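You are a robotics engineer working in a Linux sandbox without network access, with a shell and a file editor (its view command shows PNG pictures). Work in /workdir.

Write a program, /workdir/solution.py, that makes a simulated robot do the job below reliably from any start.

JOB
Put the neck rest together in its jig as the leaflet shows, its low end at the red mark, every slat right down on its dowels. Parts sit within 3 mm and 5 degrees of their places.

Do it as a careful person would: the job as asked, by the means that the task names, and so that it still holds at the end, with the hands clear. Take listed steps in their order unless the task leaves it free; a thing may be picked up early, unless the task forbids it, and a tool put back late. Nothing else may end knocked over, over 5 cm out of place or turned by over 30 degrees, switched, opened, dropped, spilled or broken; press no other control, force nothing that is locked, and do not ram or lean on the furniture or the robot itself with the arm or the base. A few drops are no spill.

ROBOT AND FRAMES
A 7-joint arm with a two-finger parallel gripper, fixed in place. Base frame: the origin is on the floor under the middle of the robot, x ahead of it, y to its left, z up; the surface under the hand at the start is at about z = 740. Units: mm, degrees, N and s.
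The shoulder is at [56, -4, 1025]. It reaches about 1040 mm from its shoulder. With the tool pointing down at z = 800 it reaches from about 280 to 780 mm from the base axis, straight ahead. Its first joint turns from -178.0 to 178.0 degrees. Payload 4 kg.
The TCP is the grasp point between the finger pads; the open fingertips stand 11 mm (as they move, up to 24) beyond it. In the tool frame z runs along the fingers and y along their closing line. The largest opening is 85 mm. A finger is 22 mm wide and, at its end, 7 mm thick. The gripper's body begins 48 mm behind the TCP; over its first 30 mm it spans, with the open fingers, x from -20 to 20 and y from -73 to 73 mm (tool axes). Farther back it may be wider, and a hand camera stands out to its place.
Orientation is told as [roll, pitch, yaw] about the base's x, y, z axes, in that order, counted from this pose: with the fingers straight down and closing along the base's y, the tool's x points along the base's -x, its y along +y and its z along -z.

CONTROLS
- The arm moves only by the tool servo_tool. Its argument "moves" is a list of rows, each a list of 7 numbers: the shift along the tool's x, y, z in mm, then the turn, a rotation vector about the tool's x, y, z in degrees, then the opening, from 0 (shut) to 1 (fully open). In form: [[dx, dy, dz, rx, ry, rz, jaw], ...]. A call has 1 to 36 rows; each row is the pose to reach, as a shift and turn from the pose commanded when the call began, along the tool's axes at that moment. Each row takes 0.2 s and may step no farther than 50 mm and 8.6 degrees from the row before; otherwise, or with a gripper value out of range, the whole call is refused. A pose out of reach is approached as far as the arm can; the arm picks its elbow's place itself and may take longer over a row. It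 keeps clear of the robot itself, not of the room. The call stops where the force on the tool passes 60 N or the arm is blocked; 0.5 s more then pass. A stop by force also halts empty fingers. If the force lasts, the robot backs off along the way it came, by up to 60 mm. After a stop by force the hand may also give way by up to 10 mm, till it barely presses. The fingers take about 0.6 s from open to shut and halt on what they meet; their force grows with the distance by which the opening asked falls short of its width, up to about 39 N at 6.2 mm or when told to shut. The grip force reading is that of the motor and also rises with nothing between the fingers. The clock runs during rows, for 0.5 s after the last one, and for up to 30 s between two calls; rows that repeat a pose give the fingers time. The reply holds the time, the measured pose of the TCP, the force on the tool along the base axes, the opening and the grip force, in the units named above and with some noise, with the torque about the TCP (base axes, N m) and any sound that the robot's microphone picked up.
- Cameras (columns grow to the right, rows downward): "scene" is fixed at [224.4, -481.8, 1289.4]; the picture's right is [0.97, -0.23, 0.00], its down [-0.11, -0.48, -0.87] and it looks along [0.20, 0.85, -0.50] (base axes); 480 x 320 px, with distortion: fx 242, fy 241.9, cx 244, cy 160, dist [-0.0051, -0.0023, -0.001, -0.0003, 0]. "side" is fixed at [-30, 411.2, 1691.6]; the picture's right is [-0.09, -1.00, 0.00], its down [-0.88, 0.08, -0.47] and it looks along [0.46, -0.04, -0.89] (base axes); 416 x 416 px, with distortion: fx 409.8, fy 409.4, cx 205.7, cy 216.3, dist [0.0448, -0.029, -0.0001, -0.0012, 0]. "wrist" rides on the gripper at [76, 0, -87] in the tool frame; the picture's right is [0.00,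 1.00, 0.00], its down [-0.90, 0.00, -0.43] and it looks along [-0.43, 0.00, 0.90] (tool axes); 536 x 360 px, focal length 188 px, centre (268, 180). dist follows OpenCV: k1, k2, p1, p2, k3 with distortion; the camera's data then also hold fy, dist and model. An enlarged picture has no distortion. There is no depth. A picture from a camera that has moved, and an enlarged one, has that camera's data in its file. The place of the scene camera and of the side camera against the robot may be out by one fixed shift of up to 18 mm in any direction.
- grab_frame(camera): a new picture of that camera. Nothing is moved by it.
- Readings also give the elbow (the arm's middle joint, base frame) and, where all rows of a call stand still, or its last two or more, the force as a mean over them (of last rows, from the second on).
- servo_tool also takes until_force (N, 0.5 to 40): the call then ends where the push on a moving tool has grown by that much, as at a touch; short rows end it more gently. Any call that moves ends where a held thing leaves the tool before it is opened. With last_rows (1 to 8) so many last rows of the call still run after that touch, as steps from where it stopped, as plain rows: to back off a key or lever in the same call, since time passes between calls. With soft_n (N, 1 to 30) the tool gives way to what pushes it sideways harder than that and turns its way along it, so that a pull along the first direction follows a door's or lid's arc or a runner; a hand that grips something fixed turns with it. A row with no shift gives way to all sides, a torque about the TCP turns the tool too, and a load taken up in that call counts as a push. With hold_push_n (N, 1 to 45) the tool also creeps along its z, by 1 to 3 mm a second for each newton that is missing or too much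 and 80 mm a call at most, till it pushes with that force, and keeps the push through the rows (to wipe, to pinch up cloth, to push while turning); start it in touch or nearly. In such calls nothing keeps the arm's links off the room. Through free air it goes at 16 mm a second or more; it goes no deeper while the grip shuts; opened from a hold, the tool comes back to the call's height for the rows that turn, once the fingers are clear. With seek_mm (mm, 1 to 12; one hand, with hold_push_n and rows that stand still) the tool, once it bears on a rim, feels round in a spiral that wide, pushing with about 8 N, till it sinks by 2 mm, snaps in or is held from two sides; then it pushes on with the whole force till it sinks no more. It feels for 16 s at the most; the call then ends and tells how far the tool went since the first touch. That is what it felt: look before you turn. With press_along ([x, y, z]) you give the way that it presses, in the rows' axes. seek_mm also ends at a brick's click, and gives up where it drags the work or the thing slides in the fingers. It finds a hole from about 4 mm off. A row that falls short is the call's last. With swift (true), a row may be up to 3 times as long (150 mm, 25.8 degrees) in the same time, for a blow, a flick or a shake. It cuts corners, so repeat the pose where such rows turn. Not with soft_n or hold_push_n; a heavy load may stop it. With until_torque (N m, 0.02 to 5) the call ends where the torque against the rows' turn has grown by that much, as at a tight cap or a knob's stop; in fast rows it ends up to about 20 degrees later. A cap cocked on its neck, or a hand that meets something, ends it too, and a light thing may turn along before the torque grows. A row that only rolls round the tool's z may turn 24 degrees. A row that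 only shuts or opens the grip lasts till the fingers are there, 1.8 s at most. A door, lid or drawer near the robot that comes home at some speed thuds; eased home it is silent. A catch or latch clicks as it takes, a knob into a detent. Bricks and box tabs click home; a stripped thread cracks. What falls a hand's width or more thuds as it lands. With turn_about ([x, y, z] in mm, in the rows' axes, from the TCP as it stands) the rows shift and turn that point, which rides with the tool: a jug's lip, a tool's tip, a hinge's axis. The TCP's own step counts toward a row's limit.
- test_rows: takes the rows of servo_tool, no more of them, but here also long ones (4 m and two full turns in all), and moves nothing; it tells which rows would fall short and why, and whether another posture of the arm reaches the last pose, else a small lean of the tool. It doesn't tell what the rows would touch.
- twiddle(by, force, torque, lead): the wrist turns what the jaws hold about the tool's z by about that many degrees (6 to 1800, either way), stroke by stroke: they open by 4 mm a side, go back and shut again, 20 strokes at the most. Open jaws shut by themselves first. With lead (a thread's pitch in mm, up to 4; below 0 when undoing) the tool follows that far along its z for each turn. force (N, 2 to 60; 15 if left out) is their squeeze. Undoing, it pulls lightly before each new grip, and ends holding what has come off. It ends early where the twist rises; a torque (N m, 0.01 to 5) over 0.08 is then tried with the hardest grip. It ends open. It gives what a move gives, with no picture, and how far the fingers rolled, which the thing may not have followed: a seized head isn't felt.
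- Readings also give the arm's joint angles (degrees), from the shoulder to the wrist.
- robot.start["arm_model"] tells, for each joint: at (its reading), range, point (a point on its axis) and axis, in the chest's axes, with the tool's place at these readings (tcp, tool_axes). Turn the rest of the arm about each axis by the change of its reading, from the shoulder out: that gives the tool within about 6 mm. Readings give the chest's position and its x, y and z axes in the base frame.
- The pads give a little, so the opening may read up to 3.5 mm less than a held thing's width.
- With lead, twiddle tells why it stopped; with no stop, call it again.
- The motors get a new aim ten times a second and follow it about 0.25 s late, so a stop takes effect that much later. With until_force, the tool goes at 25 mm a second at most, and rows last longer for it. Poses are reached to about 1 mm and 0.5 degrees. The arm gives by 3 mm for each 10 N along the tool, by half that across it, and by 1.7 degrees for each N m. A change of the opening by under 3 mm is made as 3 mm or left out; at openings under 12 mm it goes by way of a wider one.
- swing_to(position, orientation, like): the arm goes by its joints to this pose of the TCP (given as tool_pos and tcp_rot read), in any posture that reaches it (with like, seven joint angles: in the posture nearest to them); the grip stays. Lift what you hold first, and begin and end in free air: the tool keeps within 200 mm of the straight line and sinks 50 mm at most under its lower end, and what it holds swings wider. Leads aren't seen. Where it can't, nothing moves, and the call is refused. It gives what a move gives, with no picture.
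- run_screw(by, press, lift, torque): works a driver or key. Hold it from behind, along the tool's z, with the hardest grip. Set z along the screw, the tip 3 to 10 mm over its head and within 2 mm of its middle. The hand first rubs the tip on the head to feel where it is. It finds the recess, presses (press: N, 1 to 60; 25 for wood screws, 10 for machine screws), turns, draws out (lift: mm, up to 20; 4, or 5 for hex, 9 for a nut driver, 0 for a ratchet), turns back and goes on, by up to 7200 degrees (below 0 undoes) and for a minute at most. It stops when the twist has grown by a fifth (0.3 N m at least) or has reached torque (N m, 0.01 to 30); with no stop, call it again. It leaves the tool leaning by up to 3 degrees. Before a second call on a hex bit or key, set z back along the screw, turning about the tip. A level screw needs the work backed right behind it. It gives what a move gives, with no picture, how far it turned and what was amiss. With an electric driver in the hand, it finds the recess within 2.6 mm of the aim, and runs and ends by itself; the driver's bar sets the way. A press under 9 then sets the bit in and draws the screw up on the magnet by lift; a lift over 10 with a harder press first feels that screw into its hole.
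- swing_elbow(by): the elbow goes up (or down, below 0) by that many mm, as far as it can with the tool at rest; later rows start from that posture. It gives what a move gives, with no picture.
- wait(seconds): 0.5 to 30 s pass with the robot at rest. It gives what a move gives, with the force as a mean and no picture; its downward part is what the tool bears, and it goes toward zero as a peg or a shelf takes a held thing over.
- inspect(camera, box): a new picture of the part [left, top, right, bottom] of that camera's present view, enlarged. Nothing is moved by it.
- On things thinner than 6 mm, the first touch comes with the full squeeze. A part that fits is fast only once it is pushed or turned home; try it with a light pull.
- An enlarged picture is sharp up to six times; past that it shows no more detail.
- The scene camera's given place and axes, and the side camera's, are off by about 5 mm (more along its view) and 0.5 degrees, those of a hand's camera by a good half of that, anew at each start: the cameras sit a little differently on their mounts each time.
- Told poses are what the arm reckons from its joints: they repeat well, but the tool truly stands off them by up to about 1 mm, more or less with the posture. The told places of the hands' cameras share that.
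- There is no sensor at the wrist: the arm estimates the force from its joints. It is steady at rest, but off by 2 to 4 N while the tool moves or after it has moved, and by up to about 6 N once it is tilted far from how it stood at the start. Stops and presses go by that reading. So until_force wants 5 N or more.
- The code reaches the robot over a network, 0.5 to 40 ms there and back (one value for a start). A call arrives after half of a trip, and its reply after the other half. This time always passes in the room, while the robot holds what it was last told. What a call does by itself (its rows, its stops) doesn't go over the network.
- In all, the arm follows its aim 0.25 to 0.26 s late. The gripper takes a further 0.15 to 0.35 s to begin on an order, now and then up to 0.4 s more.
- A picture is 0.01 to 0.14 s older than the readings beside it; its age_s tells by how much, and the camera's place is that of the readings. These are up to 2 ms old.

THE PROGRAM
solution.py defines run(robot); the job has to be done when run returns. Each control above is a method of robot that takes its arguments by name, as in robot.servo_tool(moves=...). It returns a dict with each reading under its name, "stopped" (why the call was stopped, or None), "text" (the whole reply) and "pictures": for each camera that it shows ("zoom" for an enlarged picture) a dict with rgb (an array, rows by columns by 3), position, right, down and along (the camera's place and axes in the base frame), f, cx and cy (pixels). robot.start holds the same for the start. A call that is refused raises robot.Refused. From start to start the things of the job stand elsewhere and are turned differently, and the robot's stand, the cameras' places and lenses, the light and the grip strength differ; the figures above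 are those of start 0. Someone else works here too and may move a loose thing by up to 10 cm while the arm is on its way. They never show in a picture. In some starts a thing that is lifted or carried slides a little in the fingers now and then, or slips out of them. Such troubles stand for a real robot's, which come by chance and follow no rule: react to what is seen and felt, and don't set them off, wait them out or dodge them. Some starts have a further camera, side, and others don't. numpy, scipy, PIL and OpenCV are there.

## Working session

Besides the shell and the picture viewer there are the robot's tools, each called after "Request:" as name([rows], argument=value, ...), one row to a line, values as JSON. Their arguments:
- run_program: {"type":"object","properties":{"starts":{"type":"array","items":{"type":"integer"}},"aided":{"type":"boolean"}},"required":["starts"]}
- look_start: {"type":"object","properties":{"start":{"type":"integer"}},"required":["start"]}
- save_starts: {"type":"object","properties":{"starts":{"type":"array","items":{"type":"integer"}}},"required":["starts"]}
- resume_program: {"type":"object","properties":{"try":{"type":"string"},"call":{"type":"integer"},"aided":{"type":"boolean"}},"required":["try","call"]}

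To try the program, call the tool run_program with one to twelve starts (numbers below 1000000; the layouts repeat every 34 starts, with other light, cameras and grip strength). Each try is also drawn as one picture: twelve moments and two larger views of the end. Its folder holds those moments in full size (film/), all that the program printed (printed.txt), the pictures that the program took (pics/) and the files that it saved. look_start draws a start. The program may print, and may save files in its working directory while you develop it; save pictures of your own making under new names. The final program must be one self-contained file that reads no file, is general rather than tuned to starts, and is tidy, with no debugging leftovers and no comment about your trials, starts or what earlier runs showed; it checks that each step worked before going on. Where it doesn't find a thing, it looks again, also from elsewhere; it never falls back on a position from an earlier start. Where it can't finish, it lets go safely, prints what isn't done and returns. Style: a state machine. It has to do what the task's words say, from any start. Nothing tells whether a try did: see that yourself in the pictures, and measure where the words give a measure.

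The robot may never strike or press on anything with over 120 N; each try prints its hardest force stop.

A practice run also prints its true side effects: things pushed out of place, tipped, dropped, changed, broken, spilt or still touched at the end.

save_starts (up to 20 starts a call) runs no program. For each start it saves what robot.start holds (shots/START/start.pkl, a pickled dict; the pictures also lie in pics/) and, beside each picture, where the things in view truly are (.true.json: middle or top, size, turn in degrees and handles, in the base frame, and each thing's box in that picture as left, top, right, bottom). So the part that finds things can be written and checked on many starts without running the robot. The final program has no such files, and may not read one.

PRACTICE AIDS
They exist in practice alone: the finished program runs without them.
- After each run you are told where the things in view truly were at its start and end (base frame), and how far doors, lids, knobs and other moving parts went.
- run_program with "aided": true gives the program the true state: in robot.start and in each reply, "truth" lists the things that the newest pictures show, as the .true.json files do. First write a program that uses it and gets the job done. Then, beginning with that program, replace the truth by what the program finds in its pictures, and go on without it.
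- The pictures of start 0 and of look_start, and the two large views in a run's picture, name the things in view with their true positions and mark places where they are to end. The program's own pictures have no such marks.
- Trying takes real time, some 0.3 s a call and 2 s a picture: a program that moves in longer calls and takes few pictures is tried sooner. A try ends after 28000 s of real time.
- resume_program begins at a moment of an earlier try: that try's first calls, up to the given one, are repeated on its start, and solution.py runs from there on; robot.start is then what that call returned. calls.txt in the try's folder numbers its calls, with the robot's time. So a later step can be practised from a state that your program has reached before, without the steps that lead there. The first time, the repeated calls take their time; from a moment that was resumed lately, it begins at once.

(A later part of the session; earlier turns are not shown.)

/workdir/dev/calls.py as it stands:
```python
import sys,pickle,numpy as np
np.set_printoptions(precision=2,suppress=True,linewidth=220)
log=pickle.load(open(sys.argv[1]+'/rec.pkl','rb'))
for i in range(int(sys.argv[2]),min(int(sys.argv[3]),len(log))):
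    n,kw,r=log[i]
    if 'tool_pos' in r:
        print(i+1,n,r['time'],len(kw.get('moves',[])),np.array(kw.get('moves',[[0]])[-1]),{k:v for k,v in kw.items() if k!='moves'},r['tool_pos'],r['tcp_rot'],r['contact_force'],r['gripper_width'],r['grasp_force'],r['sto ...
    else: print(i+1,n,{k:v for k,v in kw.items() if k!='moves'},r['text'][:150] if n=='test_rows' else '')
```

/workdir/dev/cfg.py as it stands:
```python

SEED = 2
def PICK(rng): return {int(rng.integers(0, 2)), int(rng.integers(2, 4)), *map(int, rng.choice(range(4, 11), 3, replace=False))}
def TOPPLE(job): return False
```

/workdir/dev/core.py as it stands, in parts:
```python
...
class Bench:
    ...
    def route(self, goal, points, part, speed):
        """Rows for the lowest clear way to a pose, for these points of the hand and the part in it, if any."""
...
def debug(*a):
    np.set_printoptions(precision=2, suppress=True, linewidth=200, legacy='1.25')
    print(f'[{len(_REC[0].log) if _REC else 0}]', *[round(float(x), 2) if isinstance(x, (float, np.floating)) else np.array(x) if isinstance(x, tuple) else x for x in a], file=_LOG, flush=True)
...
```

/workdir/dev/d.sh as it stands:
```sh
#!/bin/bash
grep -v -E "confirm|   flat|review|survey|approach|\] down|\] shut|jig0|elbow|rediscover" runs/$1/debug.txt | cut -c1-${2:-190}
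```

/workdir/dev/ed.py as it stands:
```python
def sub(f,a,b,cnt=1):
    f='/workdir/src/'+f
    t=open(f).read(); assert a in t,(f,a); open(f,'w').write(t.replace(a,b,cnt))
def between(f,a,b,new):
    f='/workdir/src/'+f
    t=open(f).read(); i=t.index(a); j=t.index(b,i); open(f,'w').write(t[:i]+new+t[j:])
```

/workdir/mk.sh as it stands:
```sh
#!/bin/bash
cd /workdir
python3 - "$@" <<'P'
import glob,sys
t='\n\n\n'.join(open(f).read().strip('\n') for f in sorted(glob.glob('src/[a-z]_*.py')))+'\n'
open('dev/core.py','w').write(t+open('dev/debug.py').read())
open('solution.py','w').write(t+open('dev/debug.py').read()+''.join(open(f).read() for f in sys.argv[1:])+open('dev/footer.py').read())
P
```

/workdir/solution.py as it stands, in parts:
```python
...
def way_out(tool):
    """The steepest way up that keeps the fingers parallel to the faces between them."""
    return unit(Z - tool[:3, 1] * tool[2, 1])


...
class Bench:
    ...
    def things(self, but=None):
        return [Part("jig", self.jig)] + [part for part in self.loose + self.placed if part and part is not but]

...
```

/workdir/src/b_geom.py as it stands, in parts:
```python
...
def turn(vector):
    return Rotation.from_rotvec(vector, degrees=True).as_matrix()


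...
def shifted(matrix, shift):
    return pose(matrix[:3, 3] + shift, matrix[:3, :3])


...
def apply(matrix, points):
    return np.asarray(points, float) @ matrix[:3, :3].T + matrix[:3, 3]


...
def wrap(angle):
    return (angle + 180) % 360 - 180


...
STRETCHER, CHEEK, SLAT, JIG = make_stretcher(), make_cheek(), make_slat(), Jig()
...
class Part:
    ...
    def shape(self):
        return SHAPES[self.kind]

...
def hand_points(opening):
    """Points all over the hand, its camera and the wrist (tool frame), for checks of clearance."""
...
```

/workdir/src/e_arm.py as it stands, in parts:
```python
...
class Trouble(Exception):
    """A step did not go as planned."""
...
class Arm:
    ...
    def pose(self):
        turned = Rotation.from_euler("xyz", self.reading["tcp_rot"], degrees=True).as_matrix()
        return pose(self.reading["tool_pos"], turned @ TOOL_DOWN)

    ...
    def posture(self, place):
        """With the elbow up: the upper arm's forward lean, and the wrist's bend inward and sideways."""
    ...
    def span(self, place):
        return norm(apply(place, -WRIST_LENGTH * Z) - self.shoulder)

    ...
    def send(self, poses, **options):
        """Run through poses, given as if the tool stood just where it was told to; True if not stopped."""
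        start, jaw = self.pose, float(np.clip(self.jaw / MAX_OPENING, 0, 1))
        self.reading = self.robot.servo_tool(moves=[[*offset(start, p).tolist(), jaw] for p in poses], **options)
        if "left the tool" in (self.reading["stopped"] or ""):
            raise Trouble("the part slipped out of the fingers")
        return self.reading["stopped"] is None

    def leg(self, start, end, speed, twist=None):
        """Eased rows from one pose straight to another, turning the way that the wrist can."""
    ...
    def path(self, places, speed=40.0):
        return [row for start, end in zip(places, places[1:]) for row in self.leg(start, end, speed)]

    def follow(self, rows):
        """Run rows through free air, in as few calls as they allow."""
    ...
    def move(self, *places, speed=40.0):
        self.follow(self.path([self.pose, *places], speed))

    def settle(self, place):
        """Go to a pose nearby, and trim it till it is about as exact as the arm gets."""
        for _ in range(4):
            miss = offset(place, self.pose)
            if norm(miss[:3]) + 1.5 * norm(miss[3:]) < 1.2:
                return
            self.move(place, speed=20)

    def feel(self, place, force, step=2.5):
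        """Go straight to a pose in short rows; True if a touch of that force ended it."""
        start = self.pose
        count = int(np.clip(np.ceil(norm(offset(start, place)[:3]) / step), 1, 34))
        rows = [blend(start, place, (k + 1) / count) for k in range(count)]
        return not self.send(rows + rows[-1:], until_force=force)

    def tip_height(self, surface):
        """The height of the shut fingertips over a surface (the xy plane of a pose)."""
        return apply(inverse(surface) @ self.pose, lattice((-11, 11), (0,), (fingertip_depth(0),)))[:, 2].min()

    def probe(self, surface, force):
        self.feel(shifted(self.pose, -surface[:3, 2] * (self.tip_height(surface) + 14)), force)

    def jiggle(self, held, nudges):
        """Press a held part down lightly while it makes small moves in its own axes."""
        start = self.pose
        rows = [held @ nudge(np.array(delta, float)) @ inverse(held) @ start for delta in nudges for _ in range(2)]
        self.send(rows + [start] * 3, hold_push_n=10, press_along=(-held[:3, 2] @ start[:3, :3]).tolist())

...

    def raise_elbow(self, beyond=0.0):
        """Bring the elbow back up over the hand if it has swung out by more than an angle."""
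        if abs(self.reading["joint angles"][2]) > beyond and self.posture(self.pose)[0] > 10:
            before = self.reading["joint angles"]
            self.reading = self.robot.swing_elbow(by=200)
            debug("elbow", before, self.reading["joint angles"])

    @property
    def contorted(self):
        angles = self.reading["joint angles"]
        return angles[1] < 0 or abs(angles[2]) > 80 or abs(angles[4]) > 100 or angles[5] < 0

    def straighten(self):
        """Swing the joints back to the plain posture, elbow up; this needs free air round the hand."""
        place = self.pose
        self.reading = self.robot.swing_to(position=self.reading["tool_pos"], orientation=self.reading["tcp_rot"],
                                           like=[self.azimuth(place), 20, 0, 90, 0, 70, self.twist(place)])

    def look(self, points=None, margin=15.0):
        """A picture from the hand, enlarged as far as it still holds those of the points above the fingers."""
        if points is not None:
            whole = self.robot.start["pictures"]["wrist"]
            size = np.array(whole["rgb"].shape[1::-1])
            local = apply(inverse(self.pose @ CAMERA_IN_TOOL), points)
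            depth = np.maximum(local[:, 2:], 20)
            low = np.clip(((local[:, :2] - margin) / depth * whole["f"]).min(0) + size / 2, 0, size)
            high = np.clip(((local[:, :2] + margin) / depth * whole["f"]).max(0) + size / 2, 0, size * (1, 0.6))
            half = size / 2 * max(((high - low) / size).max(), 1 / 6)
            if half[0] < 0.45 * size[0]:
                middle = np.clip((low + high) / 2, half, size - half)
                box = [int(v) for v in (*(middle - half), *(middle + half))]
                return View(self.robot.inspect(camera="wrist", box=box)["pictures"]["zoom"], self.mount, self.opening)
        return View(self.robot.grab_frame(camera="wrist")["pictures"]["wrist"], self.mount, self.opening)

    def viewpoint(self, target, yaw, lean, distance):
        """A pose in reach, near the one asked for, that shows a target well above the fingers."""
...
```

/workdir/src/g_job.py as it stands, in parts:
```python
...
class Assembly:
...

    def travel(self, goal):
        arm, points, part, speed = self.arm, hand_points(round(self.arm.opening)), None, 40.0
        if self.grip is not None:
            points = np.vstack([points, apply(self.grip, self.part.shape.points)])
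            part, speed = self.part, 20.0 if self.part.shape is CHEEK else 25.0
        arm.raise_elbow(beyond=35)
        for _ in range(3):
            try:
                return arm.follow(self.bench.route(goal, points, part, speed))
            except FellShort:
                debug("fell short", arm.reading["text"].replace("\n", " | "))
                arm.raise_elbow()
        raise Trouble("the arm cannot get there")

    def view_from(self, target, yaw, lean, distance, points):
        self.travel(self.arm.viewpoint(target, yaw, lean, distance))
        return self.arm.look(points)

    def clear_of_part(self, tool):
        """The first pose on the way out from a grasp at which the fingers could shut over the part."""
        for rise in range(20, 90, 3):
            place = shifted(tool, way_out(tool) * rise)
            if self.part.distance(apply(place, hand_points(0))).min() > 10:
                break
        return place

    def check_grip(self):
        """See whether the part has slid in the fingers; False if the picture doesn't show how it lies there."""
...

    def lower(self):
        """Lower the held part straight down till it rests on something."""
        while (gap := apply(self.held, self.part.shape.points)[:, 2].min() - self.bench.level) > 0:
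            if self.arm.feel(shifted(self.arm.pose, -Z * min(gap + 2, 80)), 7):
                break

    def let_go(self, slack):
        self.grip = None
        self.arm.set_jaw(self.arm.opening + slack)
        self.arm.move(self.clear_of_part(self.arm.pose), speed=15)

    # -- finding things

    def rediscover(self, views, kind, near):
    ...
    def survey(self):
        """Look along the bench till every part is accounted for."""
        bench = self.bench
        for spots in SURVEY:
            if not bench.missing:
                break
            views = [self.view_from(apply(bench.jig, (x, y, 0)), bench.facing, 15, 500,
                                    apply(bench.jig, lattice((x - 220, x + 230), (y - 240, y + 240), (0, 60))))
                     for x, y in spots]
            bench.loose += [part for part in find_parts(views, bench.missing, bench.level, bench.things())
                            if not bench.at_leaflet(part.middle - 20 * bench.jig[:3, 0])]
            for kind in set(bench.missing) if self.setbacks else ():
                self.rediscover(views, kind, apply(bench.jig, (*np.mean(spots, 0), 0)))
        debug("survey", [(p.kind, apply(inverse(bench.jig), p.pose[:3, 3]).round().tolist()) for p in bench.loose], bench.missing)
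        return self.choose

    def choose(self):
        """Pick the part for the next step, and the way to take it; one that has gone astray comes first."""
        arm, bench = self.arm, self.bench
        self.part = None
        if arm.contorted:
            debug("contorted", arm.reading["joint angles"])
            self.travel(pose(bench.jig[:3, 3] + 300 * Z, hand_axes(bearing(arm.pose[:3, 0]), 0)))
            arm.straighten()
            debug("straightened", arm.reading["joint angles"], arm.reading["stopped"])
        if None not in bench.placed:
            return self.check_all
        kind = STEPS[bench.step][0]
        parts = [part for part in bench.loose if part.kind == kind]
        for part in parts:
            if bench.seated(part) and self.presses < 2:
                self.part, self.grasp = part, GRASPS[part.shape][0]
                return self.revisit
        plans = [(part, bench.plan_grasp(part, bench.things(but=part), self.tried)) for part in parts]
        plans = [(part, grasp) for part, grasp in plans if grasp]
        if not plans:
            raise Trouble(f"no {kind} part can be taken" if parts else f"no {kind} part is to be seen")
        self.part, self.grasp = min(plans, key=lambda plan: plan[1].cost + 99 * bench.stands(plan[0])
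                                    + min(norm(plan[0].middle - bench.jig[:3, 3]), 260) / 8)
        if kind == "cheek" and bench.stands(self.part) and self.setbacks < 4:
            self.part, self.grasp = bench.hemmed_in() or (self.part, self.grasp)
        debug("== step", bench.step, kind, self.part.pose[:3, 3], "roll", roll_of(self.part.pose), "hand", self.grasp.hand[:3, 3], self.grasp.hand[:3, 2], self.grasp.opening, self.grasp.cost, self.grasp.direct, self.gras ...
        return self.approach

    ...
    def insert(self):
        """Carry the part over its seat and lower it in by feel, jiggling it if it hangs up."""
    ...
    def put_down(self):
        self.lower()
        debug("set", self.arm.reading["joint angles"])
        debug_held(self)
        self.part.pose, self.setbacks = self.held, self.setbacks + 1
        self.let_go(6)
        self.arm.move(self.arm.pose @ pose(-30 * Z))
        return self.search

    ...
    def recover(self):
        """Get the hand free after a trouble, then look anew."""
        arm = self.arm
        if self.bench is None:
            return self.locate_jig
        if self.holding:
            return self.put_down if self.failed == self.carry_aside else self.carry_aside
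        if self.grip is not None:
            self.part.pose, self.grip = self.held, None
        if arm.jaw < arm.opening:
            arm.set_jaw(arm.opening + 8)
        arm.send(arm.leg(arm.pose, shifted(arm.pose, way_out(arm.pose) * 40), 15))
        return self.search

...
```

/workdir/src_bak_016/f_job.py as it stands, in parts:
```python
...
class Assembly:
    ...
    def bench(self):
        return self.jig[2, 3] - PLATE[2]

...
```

```bash
cd /workdir && dev/d.sh 020_start7 170 | tail -50 | cut -c1-170; python3 dev/calls.py runs/020_start7 145 170 j
```

```text
[65] in hand [ 0.    0.02 -0.74] 0.41 [ 0.07 -0.02  0.75  0.03 -1.15 -0.03] 0.46 15.8
[65] HELD stretcher [544.8    0.82 794.52] 90.6 0.54
[65]    truth notched stretcher in part [-0.82 -0.19  0.48] in tool [ 0.89 -0.2  -0.33] -90.0 0
[67] insert False [ 0.24 -0.57 -0.35 -0.19  0.09  0.04] [-0.1, -0.5, 3.6] [15.8, 43.3, 13.7, 97.6, 1.3, 40.7, -96.8]
[71] pressed 0.05
[74] in place stretcher [ 0.09 -0.08 -0.    0.   -0.   -0.32] 0.5
[74] == step 1 stretcher [455.79 222.49 739.49] roll 0.0 hand [-4.19  0.   33.66] [ 0.17 -0.   -0.98] 26.0 4.11 True 0 0
[83] taken [ 0.59 -0.04 -0.    0.    0.   -0.2 ] 0.26
[83] HELD stretcher [456.03 223.   753.37] -0.12 0.0
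[83]    truth notched stretcher in part [ 0.97 -0.99  0.63] in tool [ 1.06  0.99 -0.46] 0.0 0
[86] FORCED DROP 10 10 24.1 [433.07 118.78 792.27]
[94] astray stretcher [436.28 141.31 771.2 ] 163.99 91.3 sunk 0.11 sil [0.96] [0.35 0.35 0.35 0.35 0.34 0.34]
[94] in place stretcher [ 0.05 -0.15  0.   -0.    0.    0.08] 0.4
[98] astray pale [436.55 269.   739.49] 179.31 -0.0 sunk -0.0 sil [0.35] [0.46 0.4  0.33 0.26 0.25 0.21]
[98] == step 1 stretcher [436.28 141.31 771.2 ] roll 91.3 hand [-117.75   19.87   40.35] [ 0.   -0.82 -0.57] 24.5 16.0 False 90 0
[106] taken [-0.86 -0.16 -0.03 -0.1   0.54 -0.01] 0.32
[106] HELD stretcher [442.1  155.16 770.74] 165.57 91.27
[106]    truth notched stretcher in part [ 1.14 -0.55 -0.42] in tool [-0.03 -1.14  0.69] -16.0 90
[107] put down at [  30. -180.  -12.] 0.0 0.0
[110] in hand [-0.01 -0.01  0.55] 0.26 [-0.17 -0.13  1.03  0.09 -0.09  0.22] 0.23 14.8
[110] HELD stretcher [ 503.42 -180.32  774.03] -0.11 0.0
[110]    truth notched stretcher in part [ 1.58 -0.67 -1.03] in tool [-0.46 -1.58  1.14] -180.0 2
[111] set [59.9, 76.7, 68.1, 127.9, -33.0, 22.8, -72.1]
[111] HELD stretcher [ 503.82 -180.17  772.16] -0.11 0.0
[111]    truth notched stretcher in part [ 2.19 -0.82 -3.16] in tool [-2.13 -2.17  2.48] -180.0 2
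[121] astray stretcher [ 503.54 -175.36  747.49] 177.55 90.0 sunk 0.0 sil [0.97] [0.41 0.41 0.41 0.41 0.41 0.41]
[121] in place stretcher [ 0.16  0.22  0.   -0.    0.    0.  ] 0.47
[121] == step 1 stretcher [ 503.54 -175.36  747.49] roll 90.0 hand [-7.91 24.1  14.  ] [-0.17 -0.98 -0.  ] 32.0 45.29 False 90 90
[128] taken [-0.02 -0.   -1.06  0.   -0.04  0.  ] 0.31
[128] HELD stretcher [ 504.42 -162.84  747.53] 177.51 89.98
[128]    truth notched stretcher in part [-0.64  0.47 -1.14] in tool [ 0.71  1.13 -0.35] 177.0 90
[129] put down at [ 15.   181.79  -4.  ] -180.0 90.0
[131] in hand [ 0.   -1.62 -0.  ] 0.19 [-0.53 -1.54 -0.01  0.01 -0.15  0.7 ] 0.21 28.1
[131] HELD stretcher [488.12 196.8  766.01] -179.78 89.88
[131]    truth notched stretcher in part [-1.88 -1.01 -0.81] in tool [1.68 0.8  1.32] 180.0 90
[132] set [32.8, 39.4, 8.4, 109.2, -2.1, 22.9, -24.8]
[132] HELD stretcher [488.62 196.8  749.51] -179.78 89.88
[132]    truth notched stretcher in part [-1.38 -1.51 -0.81] in tool [1.1  0.8  1.73] 180.0 90
[141] in place stretcher [-0.39 -0.46  0.   -0.    0.    0.14] 0.43
[141] == step 1 stretcher [488.79 182.99 747.49] roll 90.0 hand [117.75  19.87  40.35] [ 0.   -0.82 -0.57] 24.5 15.9 False 90 0
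[148] taken [ 0.57 -0.    1.02 -0.    0.19  0.  ] 0.4
[148] HELD stretcher [488.95 197.05 747.64] -179.56 90.01
[148]    truth notched stretcher in part [-1.04  0.36 -0.06] in tool [-0.25  1.04 -0.26] 180.0 90
[149] put down at [ 15. 210. -12.] -180.0 0.0
[151] in hand [-0.02  0.02  6.18] 0.17 [-1.85  0.    6.67  0.03  2.36 -0.18] 0.24 14.8
[151] HELD stretcher [488.8  211.09 779.98] -179.85 0.0
[151]    truth notched stretcher in part [ 0.83 -4.95 -9.96] in tool [-5.32 -0.8   9.76] -178.0 4
[152] set [-49.1, 74.4, -54.9, 128.6, 4.4, 10.3, 102.8]
[152] HELD stretcher [488.81 211.59 760.91] -179.69 0.0
[152]    truth notched stretcher in part [-0.2  -3.44 -6.89] in tool [-3.67  0.22  6.77] -178.0 4
146 servo_tool 349.1 7 [12.74 -0.32 19.2  -0.19 -0.1  -0.27  0.29] {'until_force': 9} [371.3, 222.1, 767.5] [0.0, -35.0, -89.6] [-0.9, 0.5, -0.6] 24.8 0.1 None [58.9, 52.4, 11.2, 94.6, 14.8, 61.9, 30.2]
147 servo_tool 350.8 4 [0. 0. 0. 0. 0. 0. 0.] {} [371.3, 222.0, 767.4] [-0.1, -35.0, -89.6] [-1.0, 0.7, -0.5] 14.8 28.8 None [58.9, 52.4, 11.2, 94.6, 14.8, 61.9, 30.2]
148 inspect {'camera': 'wrist', 'box': [235, 95, 536, 297]} 
149 servo_tool 352.2 4 [ -9.18  -0.   -13.11   0.     0.    -0.     0.  ] {} [371.6, 222.0, 783.3] [-0.2, -35.0, -89.6] [0.6, 0.9, -2.2] 14.8 28.3 None [58.8, 50.6, 11.1, 94.5, 14.9, 63.8, 30.8]
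150 servo_tool 358.1 22 [-34.86  -0.72   4.82  -0.08  90.01   0.04   0.  ] {} [371.3, 191.1, 799.3] [0.2, 54.8, -89.6] [-0.9, -1.3, -0.7] 14.8 28.8 None [-49.9, 72.0, -56.9, 129.4, 2.8, 11.4, 102.0]
151 inspect {'camera': 'wrist', 'box': [234, 95, 536, 297]} 
152 servo_tool 360.9 13 [-22.88  -0.06  16.14   0.     0.     0.     0.  ] {'until_force': 7} [371.4, 191.3, 780.5] [0.0, 54.7, -89.6] [-0.1, 0.7, 0.2] 14.8 28.7 stopped in row 11: the force on the tool changed by as much as was asked; the commanded pose now lies on the row's line, as far along as the tool got [-49.1, 74.4, -54.9, 128.6, 4.4, 10.3, 102.8]
153 servo_tool 362.4 4 [0.   0.   0.   0.   0.   0.   0.24] {} [371.4, 191.2, 780.5] [0.0, 54.7, -89.6] [-0.6, 0.5, -0.6] 20.9 0.0 None [-49.2, 74.4, -54.9, 128.6, 4.4, 10.3, 102.8]
154 servo_tool 363.9 5 [ 23.67   0.   -16.76   0.     0.     0.     0.24] {} [371.0, 190.7, 809.6] [0.0, 54.7, -89.6] [-0.2, 0.0, -0.4] 20.9 0.0 None [-50.4, 70.5, -58.1, 129.5, 2.7, 12.5, 100.6]
155 servo_tool 365.0 3 [  0.    -0.   -30.     0.     0.     0.     0.24] {} [371.6, 166.8, 826.5] [0.0, 54.7, -89.6] [-0.4, 0.9, -1.1] 20.9 0.2 None [-55.1, 68.1, -60.0, 128.6, 2.8, 18.5, 100.6]
156 swing_elbow 368.6 0 [0] {'by': 200} [371.1, 166.3, 826.9] [0.0, 54.8, -89.6] [0.4, -0.5, -2.0] 20.9 0.0 None [-24.0, 46.6, -11.3, 129.8, -67.9, 48.4, 171.5]
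157 servo_tool 372.6 23 [206.25   7.35  -7.77 -67.68 -23.28  68.77   0.47] {} [374.8, 191.4, 871.9] [1.5, 48.9, -109.9] [0.6, 1.7, -2.6] 39.6 0.2 None [-53.7, 70.6, -84.6, 145.1, -62.7, -28.6, 136.0]
158 swing_elbow 377.2 0 [0] {'by': 200} [375.1, 191.5, 872.3] [1.5, 48.8, -109.8] [-0.1, 0.8, 0.7] 39.6 0.2 None [-45.0, 45.0, -55.7, 145.0, 41.7, -15.5, 31.9]
159 servo_tool 378.5 24 [191.8  -33.64 -26.08 -60.41 -24.93  74.98   0.47] {} [375.8, 191.6, 876.9] [1.4, 48.8, -110.1] [0.4, 0.8, 2.0] 39.6 0.2 None [-46.1, 44.6, -57.5, 144.8, 41.7, -14.4, 31.1]
160 swing_elbow 379.8 0 [0] {'by': 200} [375.5, 191.7, 876.8] [1.1, 48.9, -110.5] [0.7, 1.3, 1.0] 39.6 0.1 None [-43.0, 41.3, -51.7, 145.0, 54.1, -18.3, 18.5]
161 servo_tool 380.9 24 [187.96 -35.48 -23.14 -60.42 -24.8   74.49   0.47] {} [375.2, 192.6, 881.0] [1.2, 48.8, -111.0] [0.1, 1.4, -2.3] 39.6 0.0 None [-43.5, 40.6, -53.2, 145.2, 52.2, -17.8, 18.8]
162 swing_elbow 381.9 0 [0] {'by': 200} [375.2, 192.3, 881.0] [1.1, 48.8, -111.0] [0.4, 0.6, -2.2] 39.6 0.1 None [-42.4, 39.5, -51.0, 145.2, 56.1, -19.2, 15.1]
163 servo_tool 383.2 4 [ 30.1   -0.   -26.34   0.     0.     0.     0.47] {} [375.4, 192.0, 921.5] [1.3, 48.7, -111.0] [0.9, 0.6, 0.4] 39.6 0.2 None [-56.1, 40.9, -73.1, 142.6, 61.9, -4.5, 2.9]
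164 swing_elbow 386.1 0 [0] {'by': 200} [374.5, 192.4, 921.2] [1.2, 48.8, -111.0] [-0.1, 1.2, 0.7] 39.6 0.1 None [-24.2, 20.1, -22.6, 143.5, 88.9, -38.0, -22.6]
165 servo_tool 392.6 24 [154.12 -35.8    5.25 -59.99 -24.82  74.11   0.47] {} [376.8, 228.0, 962.4] [3.2, 40.6, -140.3] [-2.2, -1.2, 0.9] 39.6 0.0 None [-8.0, 0.8, -43.9, 141.6, -21.5, -3.1, 24.7]
166 servo_tool 399.9 21 [ 85.73 -57.81 -23.04 -38.26 -20.46  54.26   0.47] {} [379.1, 307.2, 1033.1] [7.2, 23.1, 154.3] [0.1, 0.3, 0.0] 39.6 0.0 None [26.3, 31.9, -55.3, 85.3, -134.4, -91.8, 67.2]
167 inspect {'camera': 'wrist', 'box': [94, 0, 416, 216]} 
168 swing_elbow 401.7 0 [0] {'by': 200} [379.1, 307.1, 1033.2] [7.2, 23.1, 154.3] [-0.7, 1.0, 0.5] 39.6 0.1 None [42.9, 24.2, -25.4, 85.9, -147.1, -82.9, 78.3]
169 servo_tool 406.2 20 [131.22  52.11  24.21  17.09 -18.28 -52.6    0.47] {} [470.3, 202.6, 1069.3] [0.2, 0.0, -154.0] [-0.1, -0.6, -1.3] 39.6 0.0 None [-4.0, 27.9, -50.7, 75.9, -158.6, -86.0, 161.3]
170 inspect {'camera': 'wrist', 'box': [124, 0, 445, 216]} 
```

```bash
cd /workdir && cat dev/ed.py && cat > /tmp/e1.py <<'P'
import sys; sys.path.insert(0,'dev')
from ed import *
between('e_arm.py', '    def raise_elbow(self', '    def look(self', '''    def raise_elbow(self, beyond=0.0):
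        """Bring the elbow back up over the hand if it has swung out by more than an angle."""
        angles = self.reading["joint angles"]
        if abs(angles[2]) > beyond and abs(angles[5]) > 15 and self.posture(self.pose)[0] > 10:
            self.reading = self.robot.swing_elbow(by=200)
            debug("elbow", angles, self.reading["joint angles"])

    @property
    def contorted(self):
        angles = self.reading["joint angles"]
        return angles[1] < 0 or abs(angles[2]) > 80 or abs(angles[4]) > 100 or angles[5] < 0 or abs(angles[6]) > 165

    def straighten(self, spot):
        """Rise, then swing the joints to the plain posture, with the hand upright at a spot in free air."""
        for _ in range(4):
            if self.pose[2, 3] < spot[2] - 80:
                higher = shifted(self.pose, 55 * Z)
                outward = np.clip(np.clip(self.span(higher), 400, 660) - self.span(higher), -25, 25)
                self.send(self.leg(self.pose, shifted(higher, turn(Z * self.azimuth(higher)) @ X * outward), 25.0))
        if self.pose[2, 3] < spot[2] - 130:
            raise Trouble("the arm cannot rise")
        azimuth = self.azimuth(pose(spot))
        self.reading = self.robot.swing_to(position=spot.tolist(), orientation=[0.0, 0.0, wrap(azimuth + 180)],
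                                           like=[azimuth, 20, 0, 90, 0, 70, 0])
        debug("straightened", self.reading["joint angles"], self.reading["stopped"])

''')
between('g_job.py', '    def travel(self', '    def clear_of_part', '''    def travel(self, goal):
        arm, points, part, speed = self.arm, hand_points(round(self.arm.opening)), None, 40.0
        if self.grip is not None:
            points = np.vstack([points, apply(self.grip, self.part.shape.points)])
            part, speed = self.part, 20.0 if self.part.shape is CHEEK else 25.0
        arm.raise_elbow(beyond=35)
        for _ in range(3):
            try:
                return arm.follow(self.bench.route(goal, points, part, speed))
            except FellShort:
                debug("fell short", arm.reading["text"].replace("\\n", " | "))
                if part is None:
                    self.straighten()
                arm.raise_elbow()
        raise Trouble("the arm cannot get there")

    def straighten(self):
        self.arm.straighten(apply(self.bench.jig, (-40, 0, 310)))

    def view_from(self, target, yaw, lean, distance, points):
        if self.arm.contorted:
            self.straighten()
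        self.travel(self.arm.viewpoint(target, yaw, lean, distance))
        return self.arm.look(points)

''')
between('g_job.py', '        if arm.contorted:\n            debug("contorted"', '        if None not in bench.placed', '''        if arm.contorted:
            self.straighten()
''')
P
python3 /tmp/e1.py && grep -n "def choose" -A12 src/g_job.py && grep -n "def raise_elbow" -B3 -A32 src/e_arm.py | head -60; ls dev/*.py | head -50; cat dev/plan_all.py
```

```text
def sub(f,a,b,cnt=1):
    f='/workdir/src/'+f
    t=open(f).read(); assert a in t,(f,a); open(f,'w').write(t.replace(a,b,cnt))
def between(f,a,b,new):
    f='/workdir/src/'+f
    t=open(f).read(); i=t.index(a); j=t.index(b,i); open(f,'w').write(t[:i]+new+t[j:])
188:    def choose(self):
189-        """Pick the part for the next step, and the way to take it; one that has gone astray comes first."""
190-        arm, bench = self.arm, self.bench
191-        self.part = None
192-        if arm.contorted:
193-            self.straighten()
194-        if None not in bench.placed:
195-            return self.check_all
196-        kind = STEPS[bench.step][0]
197-        parts = [part for part in bench.loose if part.kind == kind]
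198-        for part in parts:
199-            if bench.seated(part) and self.presses < 2:
200-                self.part, self.grasp = part, GRASPS[part.shape][0]
148-        twist = last + wrap(self.twist(start) - last)
149-        self.follow(self.leg(start, pose(start[:3, 3], hand_axes(self.azimuth(start), 0)), 40.0, twist))
150-
151:    def raise_elbow(self, beyond=0.0):
152-        """Bring the elbow back up over the hand if it has swung out by more than an angle."""
153-        angles = self.reading["joint angles"]
154-        if abs(angles[2]) > beyond and abs(angles[5]) > 15 and self.posture(self.pose)[0] > 10:
155-            self.reading = self.robot.swing_elbow(by=200)
156-            debug("elbow", angles, self.reading["joint angles"])
157-
158-    @property
159-    def contorted(self):
160-        angles = self.reading["joint angles"]
161-        return angles[1] < 0 or abs(angles[2]) > 80 or abs(angles[4]) > 100 or angles[5] < 0 or abs(angles[6]) > 165
162-
163-    def straighten(self, spot):
164-        """Rise, then swing the joints to the plain posture, with the hand upright at a spot in free air."""
165-        for _ in range(4):
166-            if self.pose[2, 3] < spot[2] - 80:
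167-                higher = shifted(self.pose, 55 * Z)
168-                outward = np.clip(np.clip(self.span(higher), 400, 660) - self.span(higher), -25, 25)
169-                self.send(self.leg(self.pose, shifted(higher, turn(Z * self.azimuth(higher)) @ X * outward), 25.0))
170-        if self.pose[2, 3] < spot[2] - 130:
171-            raise Trouble("the arm cannot rise")
172-        azimuth = self.azimuth(pose(spot))
173-        self.reading = self.robot.swing_to(position=spot.tolist(), orientation=[0.0, 0.0, wrap(azimuth + 180)],
174-                                           like=[azimuth, 20, 0, 90, 0, 70, 0])
175-        debug("straightened", self.reading["joint angles"], self.reading["stopped"])
176-
177-    def look(self, points=None, margin=15.0):
178-        """A picture from the hand, enlarged as far as it still holds those of the points above the fingers."""
179-        if points is not None:
180-            whole = self.robot.start["pictures"]["wrist"]
181-            size = np.array(whole["rgb"].shape[1::-1])
182-            local = apply(inverse(self.pose @ CAMERA_IN_TOOL), points)
183-            depth = np.maximum(local[:, 2:], 20)
dev/cal0.py
dev/cal1.py
dev/cal2.py
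dev/cal3.py
dev/calls.py
dev/cfg.py
dev/cheekfit.py
dev/col.py
dev/col2.py
dev/core.py
dev/debug.py
dev/det.py
dev/det2.py
dev/det3.py
dev/drop_main.py
dev/ed.py
dev/footer.py
dev/leaf.py
dev/lib0.py
dev/load.py
dev/mc.py
dev/mont.py
dev/notch_main.py
dev/orth.py
dev/plan_all.py
dev/plan_one.py
dev/pp.py
dev/show.py
dev/sol_v1.py
dev/survey_main.py
dev/t1.py
dev/t2.py
dev/t3.py
dev/t4.py
dev/t5.py
dev/t6.py
dev/t7.py
dev/truth.py
from load import *
import time,json
class R: pass
for s in range(34):
    r=R(); r.start=pickle.load(open(f'/workdir/shots/{s}/start.pkl','rb'))
    arm=Arm(r)
    f=[find_jig(View(p,opening=85 if n=='wrist' else None),752.) for n,p in r.start['pictures'].items()]
    jig=max(filter(None,f),key=lambda f:f[1])[0]
    b=Bench(arm,jig); b.loose=true_parts(s)
    t=time.time(); out=[]
    if len(b.loose)!=11: print(s,'parts',len(b.loose))
    # viewpoints
    for yaw,lean,d in CALIBRATION_VIEWS+((0,15,330),): arm.viewpoint(jig[:3,3],b.facing+yaw,lean,d)
    for sp in SURVEY:
        for x,y in sp:
            try: arm.viewpoint(apply(jig,(x,y,0)),b.facing,15,500)
            except Trouble: out.append(f'noview{x,y}')
    while None in b.placed:
        kind=STEPS[b.step][0]
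        if kind=='cheek' and (h:=b.hemmed_in()):
            sp=b.free_spot(*h); out.append('room'+str(apply(inverse(jig),h[0].middle)[1].round())+str(apply(inverse(jig),sp[:3,3])[:2].round())+f'{wrap(bearing(sp[:3,0])-b.facing):.0f}'); h[0].pose=sp; continue
        plans=[(p,b.plan_grasp(p,b.things(but=p))) for p in b.loose if p.kind==kind]
        if not plans: out.append('missing'); break
        ok=[p for p in plans if p[1]]
        if not ok: out.append('NONE'); part=plans[0][0]
        else:
            part,g=min(ok,key=lambda p:p[1].cost+min(norm(p[0].middle-jig[:3,3]),260)/8)
            lean=np.degrees(np.arccos(-g.hand[2,2]))
            out.append(f"{lean:.0f}/{g.cost:.0f}"+('' if g.direct else '*'))
            if not g.direct:
                sp=b.free_spot(part,g); out.append(str(apply(inverse(jig),sp[:3,3])[:2].round())+str(b.plan_grasp(Part(kind,sp),b.things(but=part)).direct))
        part.pose=b.seats()[0]; b.loose.remove(part); b.placed[b.step]=part
    print(s,round(norm((jig[:3,3]-arm.shoulder)[:2])),round(wrap(b.facing-arm.azimuth(jig))),' '.join(out),f'{time.time()-t:.1f}s')
```

```bash
cd /workdir && python3 dev/calls.py runs/020_start7 106 116 j; cat runs/020_start7/printed.txt | head -20
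```

```text
107 servo_tool 236.1 4 [ -9.46  -0.   -12.9    0.     0.     0.     0.  ] {} [553.1, 153.6, 827.3] [13.3, -35.5, -112.5] [0.6, -0.5, 0.1] 14.8 29.0 None [40.9, 56.3, 12.8, 70.9, 21.2, 75.9, 30.7]
108 servo_tool 243.1 28 [-181.78  -38.65   83.12   20.51   25.56   93.82    0.  ] {} [459.8, -23.9, 859.7] [6.0, 15.7, 160.9] [-0.8, -0.3, -0.4] 14.8 28.5 None [32.2, 24.0, 34.7, 124.8, -6.1, 22.4, -16.0]
109 servo_tool 248.7 25 [-38.81 145.5   67.38 -36.29  30.91  60.31   0.  ] {} [387.2, -160.2, 800.1] [-0.2, 55.1, 89.6] [0.0, 0.0, -1.0] 14.8 28.7 None [60.0, 76.5, 68.3, 128.1, -32.8, 22.9, -72.0]
110 inspect {'camera': 'wrist', 'box': [0, 94, 303, 298]} 
111 servo_tool 250.2 10 [-18.23   0.04  12.72   0.     0.     0.     0.  ] {'until_force': 7} [387.6, -160.0, 798.2] [-0.2, 55.2, 89.6] [-0.1, -0.1, -0.1] 14.8 29.4 stopped in row 3: the force on the tool changed by as much as was asked; the commanded pose now lies on the row's line, as far along as the tool got [59.9, 76.7, 68.1, 127.9, -33.0, 22.8, -72.1]
112 servo_tool 251.9 4 [0.   0.   0.   0.   0.   0.   0.24] {} [387.7, -159.9, 798.2] [-0.3, 55.2, 89.6] [-0.3, 0.2, -0.8] 20.9 0.2 None [60.0, 76.7, 68.1, 127.9, -33.0, 22.8, -72.2]
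113 servo_tool 253.3 4 [ 18.89   0.   -13.13   0.     0.     0.     0.24] {} [387.5, -160.1, 821.6] [-0.3, 55.2, 89.6] [0.0, -0.4, 0.2] 20.9 0.1 None [60.9, 74.3, 71.4, 128.5, -30.7, 24.4, -70.9]
114 servo_tool 254.4 3 [  0.     0.   -30.     0.     0.     0.     0.24] {} [387.1, -135.4, 838.6] [-0.3, 55.2, 89.6] [-0.6, -1.6, 1.6] 20.9 0.0 None [65.9, 73.9, 75.2, 127.4, -28.5, 30.7, -72.5]
115 swing_elbow 258.7 0 [0] {'by': 200} [387.9, -135.6, 838.2] [-0.5, 55.2, 89.5] [0.0, -0.5, 0.3] 20.9 0.1 None [28.6, 44.8, 12.1, 126.0, 60.1, 51.6, -164.8]
116 servo_tool 262.3 15 [ 102.2  -115.06 -193.65    3.16  -30.9   -14.73    0.47] {} [502.0, -35.2, 1033.7] [7.2, 23.1, 106.1] [0.2, 0.9, 0.3] 40.7 0.0 None [12.0, 21.9, 0.8, 86.5, 23.7, 78.4, -92.8]
In state 'insert': forced drop
In state 'search': the arm cannot get there
In state 'search': the arm cannot get there
In state 'search': the arm cannot get there
In state 'search': the arm cannot get there
In state 'search': the arm cannot get there
In state 'search': the arm cannot get there
In state 'search': the arm cannot get there
In state 'search': the arm cannot get there
In state 'search': the arm cannot get there
In state 'search': the arm cannot get there
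In state 'search': the arm cannot get there
In state 'search': the arm cannot get there
In state 'search': the arm cannot get there
Not done: part 2 (stretcher), part 3 (cheek), part 4 (cheek), part 5 (pale), part 6 (dark), part 7 (pale), part 8 (pale), part 9 (pale), part 10 (dark), part 11 (pale)
```

```bash
cd /workdir && cat > /tmp/e2.py <<'P'
import sys; sys.path.insert(0,'dev')
from ed import *
between('g_job.py', '    def lower(self', '    def let_go', '''    def lower(self):
        """Lower the held part straight down till it rests; a touch well above the bench has to come twice."""
        def gap():
            return apply(self.held, self.part.shape.points)[:, 2].min() - self.bench.level

        force, touched_at = 7, np.inf
        while gap() > 0:
            if self.arm.feel(shifted(self.arm.pose, -Z * min(gap() + 2, 80)), force):
                if gap() < 3 or gap() > touched_at - 3:
                    break
                force, touched_at = 10, gap()

''')
sub('g_job.py', '        self.arm.move(self.arm.pose @ pose(-30 * Z))\n', '        self.arm.back_off(self.arm.pose[:3, 2] * -30)\n')
sub('g_job.py', '        arm.send(arm.leg(arm.pose, shifted(arm.pose, way_out(arm.pose) * 40), 15))\n', '        arm.back_off(way_out(arm.pose) * 40)\n')
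sub('e_arm.py', '    def settle(self', '''    def back_off(self, shift):
        """Shift the tool, as far as the arm can."""
        self.send(self.leg(self.pose, shifted(self.pose, shift), 15.0))

    def settle(self''')
sub('e_arm.py', '''                higher = shifted(self.pose, 55 * Z)
                outward = np.clip(np.clip(self.span(higher), 400, 660) - self.span(higher), -25, 25)
                self.send(self.leg(self.pose, shifted(higher, turn(Z * self.azimuth(higher)) @ X * outward), 25.0))
''', '''                span = self.span(shifted(self.pose, 55 * Z))
                outward = np.clip(np.clip(span, 400, 660) - span, -25, 25)
                self.back_off(turn(Z * self.azimuth(self.pose)) @ (outward, 0, 55))
''')
between('e_arm.py', '    def probe(self', '    def jiggle', '''    def probe(self, surface, force):
        """Lower the shut fingertips onto a surface; a touch that comes early is tried once more."""
        for _ in range(2):
            self.feel(shifted(self.pose, -surface[:3, 2] * (self.tip_height(surface) + 14)), force)
            if self.tip_height(surface) < 6:
                break

''')
sub('g_job.py', '''bench.missing)
        return self.choose''', '''bench.missing)
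        if self.part and self.part not in bench.things() and self.part.kind in bench.missing and self.setbacks < 3:
            raise Trouble("the part that went astray has not been found yet")
        return self.choose''')
sub('g_job.py', '"""Pick the part for the next step, and the way to take it; one that has gone astray comes first."""', '"""Pick the part for the next step, and the way to take it; one that does not stand well comes first."""')
P
python3 /tmp/e2.py && ./mk.sh dev/drop_main.py dev/cfg.py && python3 -c "import ast;ast.parse(open('solution.py').read())"; grep -h "jig0" -A1 runs/02*/debug.txt | cut -c1-60
```

```text
[18] jig0 [407.08 336.7  751.87] 44.86 [ 0.92  0.71 -0.19  0
[21] jig [407.08 336.7  751.7 ] 44.86 [ 0.92  0.66 -0.03  0.
--
[19] jig0 [407.07 335.55 752.71] 44.99 [-0.45  0.7  -1.43  0
[22] jig [407.06 335.55 752.59] 44.99 [-0.45  0.66 -1.31  0.
--
[19] jig0 [547.29 335.18 752.19] 45.01 [ 0.71  0.72  0.24 -0
[22] jig [547.28 335.17 751.42] 45.01 [ 0.71  0.54  0.96 -0.
--
[19] jig0 [474.09   0.72 752.46] 0.14 [ 1.38  2.32 -0.58 -0.
[22] jig [474.01   0.72 751.49] 0.14 [ 1.39  2.    0.32 -0.0
```

Request:
run_program(starts=[22,2,7,6], aided=true)

```text
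start 22: the program ran to its end; ended at 899 s after 430 calls; force stops 0; side effects: none; picture: runs/021_start22/film.png
truly, at the start (base frame, mm): notched stretcher middle [249.0, 424.0, 754.0], turned 54.0 degrees; notched stretcher middle [241.0, 494.0, 754.0], turned 45.0 degrees; dowelled cheek middle [122.0, 616.0, 793.0], turned -48.0 degrees; dowelled cheek middle [100.0, 669.0, 793.0], turned -47.0 degrees; pale drilled slat middle [530.0, 194.0, 747.0], turned 48.0 degrees; dark drilled slat middle [657.0, 53.0, 747.0], turned 47.0 degrees; pale drilled slat middle [586.0, 150.0, 747.0], turned 45.0 degrees; pale drilled slat middle [627.0, 114.0, 747.0], turned 43.0 degrees; pale drilled slat middle [187.0, 511.0, 747.0], turned 40.0 degrees; dark drilled slat middle [162.0, 573.0, 747.0], turned 45.0 degrees; pale drilled slat middle [707.0, -11.0, 747.0], turned 35.0 degrees
truly, at the end (base frame, mm): notched stretcher middle [456.0, 385.0, 766.0], turned -45.0 degrees; notched stretcher middle [357.0, 286.0, 766.0], turned -45.0 degrees; dowelled cheek middle [477.0, 264.0, 805.0], turned -45.0 degrees; dowelled cheek middle [337.0, 407.0, 805.0], turned -45.0 degrees; pale drilled slat middle [325.0, 253.0, 793.0], turned 135.0 degrees; dark drilled slat middle [352.0, 281.0, 798.0], turned -45.0 degrees; pale drilled slat middle [431.0, 360.0, 835.0], turned -45.0 degrees; pale drilled slat middle [379.0, 308.0, 807.0], turned -45.0 degrees; pale drilled slat middle [489.0, 417.0, 851.0], turned -45.0 degrees; dark drilled slat middle [460.0, 388.0, 847.0], turned -45.0 degrees; pale drilled slat middle [405.0, 334.0, 820.0], turned -45.0 degrees; leaflet middle [621.0, 570.0, 873.0], turned -27.0 degrees
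In state 'insert': forced drop
In state 'insert': forced drop
In state 'insert': forced drop
In state 'insert': the part slipped out of the fingers
In state 'insert': forced drop
In state 'insert': forced drop

start 2: the program ran to its end; ended at 943 s after 471 calls; force stops 0; side effects: none; picture: runs/021_start2/film.png
truly, at the start (base frame, mm): notched stretcher middle [296.0, 485.0, 754.0], turned 50.0 degrees; notched stretcher middle [241.0, 494.0, 754.0], turned 45.0 degrees; dowelled cheek middle [136.0, 617.0, 793.0], turned -44.0 degrees; dowelled cheek middle [69.0, 679.0, 793.0], turned -61.0 degrees; pale drilled slat middle [510.0, 182.0, 747.0], turned 36.0 degrees; dark drilled slat middle [705.0, 108.0, 747.0], turned 37.0 degrees; pale drilled slat middle [579.0, 156.0, 747.0], turned 45.0 degrees; pale drilled slat middle [589.0, 94.0, 747.0], turned 43.0 degrees; pale drilled slat middle [259.0, 588.0, 747.0], turned 50.0 degrees; dark drilled slat middle [168.0, 585.0, 747.0], turned 45.0 degrees; pale drilled slat middle [719.0, -7.0, 747.0], turned -124.0 degrees
truly, at the end (base frame, mm): notched stretcher middle [456.0, 386.0, 766.0], turned -45.0 degrees; notched stretcher middle [357.0, 287.0, 766.0], turned -45.0 degrees; dowelled cheek middle [477.0, 266.0, 805.0], turned -45.0 degrees; dowelled cheek middle [336.0, 407.0, 805.0], turned -45.0 degrees; pale drilled slat middle [324.0, 254.0, 793.0], turned -45.0 degrees; dark drilled slat middle [352.0, 282.0, 798.0], turned -45.0 degrees; pale drilled slat middle [373.0, 301.0, 816.0], turned 140.0 degrees; pale drilled slat middle [589.0, 94.0, 747.0], turned 43.0 degrees; pale drilled slat middle [356.0, 352.0, 804.0], turned -48.0 degrees; dark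 drilled slat middle [167.0, 586.0, 747.0], turned 45.0 degrees; pale drilled slat middle [719.0, -7.0, 747.0], turned -124.0 degrees; leaflet middle [678.0, 558.0, 873.0], turned -45.0 degrees
In state 'insert': forced drop
In state 'insert': forced drop
In state 'insert': forced drop
In state 'insert': forced drop
In state 'approach': the part is no longer where it was seen
In state 'press': the part is not right down in its place
In state 'press': the part is not right down in its place
In state 'press': the part is not right down in its place
In state 'search': the arm cannot rise
In state 'search': the arm cannot rise
In state 'search': the arm cannot rise
In state 'search': the arm cannot rise
In state 'search': the arm cannot rise
In state 'search': the arm cannot rise
In state 'search': the arm cannot rise
In state 'search': the arm cannot rise
In state 'search': the arm cannot rise
In state 'search': the arm cannot rise
In state 'search': the arm cannot rise
In state 'search': the arm cannot rise
Not done: part 7 (pale), part 8 (pale), part 9 (pale), part 10 (dark), part 11 (pale)
In state 'recover': a move fell short

start 7: the program ran to its end; ended at 980 s after 380 calls; force stops 0; side effects: none; picture: runs/021_start7/film.png
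truly, at the start (base frame, mm): notched stretcher middle [469.0, 178.0, 754.0], turned -6.0 degrees; notched stretcher middle [457.0, 223.0, 754.0], turned 0.0 degrees; dowelled cheek middle [466.0, 402.0, 793.0], turned -87.0 degrees; dowelled cheek middle [457.0, 468.0, 793.0], turned -86.0 degrees; pale drilled slat middle [452.0, -199.0, 747.0], turned -2.0 degrees; dark drilled slat middle [455.0, -363.0, 747.0], turned -1.0 degrees; pale drilled slat middle [456.0, -262.0, 747.0], turned 1.0 degrees; pale drilled slat middle [470.0, -308.0, 747.0], turned 0.0 degrees; pale drilled slat middle [437.0, 269.0, 747.0], turned -1.0 degrees; dark drilled slat middle [446.0, 344.0, 747.0], turned 3.0 degrees; pale drilled slat middle [503.0, -462.0, 747.0], turned -19.0 degrees
truly, at the end (base frame, mm): notched stretcher middle [545.0, 0.0, 766.0], turned -90.0 degrees; notched stretcher middle [405.0, 0.0, 766.0], turned -90.0 degrees; dowelled cheek middle [474.0, -100.0, 805.0], turned -90.0 degrees; dowelled cheek middle [475.0, 100.0, 805.0], turned -90.0 degrees; pale drilled slat middle [359.0, 0.0, 793.0], turned 90.0 degrees; dark drilled slat middle [444.0, -14.0, 818.0], turned 89.0 degrees; pale drilled slat middle [456.0, -262.0, 747.0], turned 1.0 degrees; pale drilled slat middle [470.0, -308.0, 747.0], turned 0.0 degrees; pale drilled slat middle [437.0, 269.0, 747.0], turned -1.0 degrees; dark drilled slat middle [446.0, 344.0, 747.0], turned 3.0 degrees; pale drilled slat middle [503.0, -462.0, 747.0], turned -19.0 degrees
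In state 'insert': forced drop
In state 'insert': forced drop
In state 'insert': forced drop
In state 'approach': the part is no longer where it was seen
In state 'approach': the part is no longer where it was seen
In state 'approach': the part is no longer where it was seen
In state 'approach': the part is no longer where it was seen
In state 'approach': the part is no longer where it was seen
In state 'approach': the part is no longer where it was seen
In state 'approach': the part is no longer where it was seen
In state 'approach': the part is no longer where it was seen
In state 'approach': the part is no longer where it was seen
In state 'approach': the part is no longer where it was seen
In state 'approach': the part is no longer where it was seen
In state 'approach': the part is no longer where it was seen
In state 'approach': the part is no longer where it was seen
In state 'approach': the part is no longer where it was seen
In state 'approach': the part is no longer where it was seen
In state 'approach': the part is no longer where it was seen
Not done: part 6 (dark), part 7 (pale), part 8 (pale), part 9 (pale), part 10 (dark), part 11 (pale)

start 6: the program ran to its end; ended at 1307 s after 544 calls; force stops 0; side effects: none; picture: runs/021_start6/film.png
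truly, at the start (base frame, mm): notched stretcher middle [490.0, 522.0, 754.0], turned 39.0 degrees; notched stretcher middle [389.0, 525.0, 754.0], turned 45.0 degrees; dowelled cheek middle [255.0, 590.0, 793.0], turned -46.0 degrees; dowelled cheek middle [284.0, 698.0, 793.0], turned -40.0 degrees; pale drilled slat middle [657.0, 192.0, 747.0], turned 50.0 degrees; dark drilled slat middle [824.0, 100.0, 747.0], turned 43.0 degrees; pale drilled slat middle [729.0, 163.0, 747.0], turned 47.0 degrees; pale drilled slat middle [776.0, 132.0, 747.0], turned 47.0 degrees; pale drilled slat middle [360.0, 560.0, 747.0], turned 43.0 degrees; dark drilled slat middle [303.0, 573.0, 747.0], turned 45.0 degrees; pale drilled slat middle [921.0, 59.0, 747.0], turned -134.0 degrees
truly, at the end (base frame, mm): notched stretcher middle [598.0, 385.0, 766.0], turned -45.0 degrees; notched stretcher middle [499.0, 286.0, 766.0], turned -45.0 degrees; dowelled cheek middle [620.0, 265.0, 805.0], turned -45.0 degrees; dowelled cheek middle [478.0, 407.0, 805.0], turned -45.0 degrees; pale drilled slat middle [467.0, 253.0, 793.0], turned -45.0 degrees; dark drilled slat middle [494.0, 281.0, 798.0], turned -45.0 degrees; pale drilled slat middle [521.0, 308.0, 807.0], turned -45.0 degrees; pale drilled slat middle [547.0, 334.0, 820.0], turned -45.0 degrees; pale drilled slat middle [573.0, 360.0, 835.0], turned -45.0 degrees; dark drilled slat middle [471.0, 516.0, 816.0], turned -13.0 degrees; pale drilled slat middle [921.0, 59.0, 747.0], turned -134.0 degrees; leaflet middle [777.0, 633.0, 873.0], turned -46.0 degrees
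In state 'insert': forced drop
In state 'insert': forced drop
In state 'take': the part slipped out of the fingers
In state 'take': the fingers did not shut on the part
In state 'insert': forced drop
In state 'insert': forced drop
In state 'insert': forced drop
In state 'approach': the part is no longer where it was seen
In state 'approach': the part is no longer where it was seen
In state 'approach': the part is no longer where it was seen
In state 'approach': the part is no longer where it was seen
In state 'approach': the part is no longer where it was seen
In state 'approach': the part is no longer where it was seen
In state 'approach': the part is no longer where it was seen
In state 'approach': the part is no longer where it was seen
In state 'approach': the part is no longer where it was seen
In state 'approach': the part is no longer where it was seen
In state 'approach': the part is no longer where it was seen
In state 'approach': the part is no longer where it was seen
In state 'approach': the part is no longer where it was seen
In state 'approach': the part is no longer where it was seen
In state 'approach': the part is no longer where it was seen
In state 'approach': the part is no longer where it was seen
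Not done: part 10 (dark), part 11 (pale)
```

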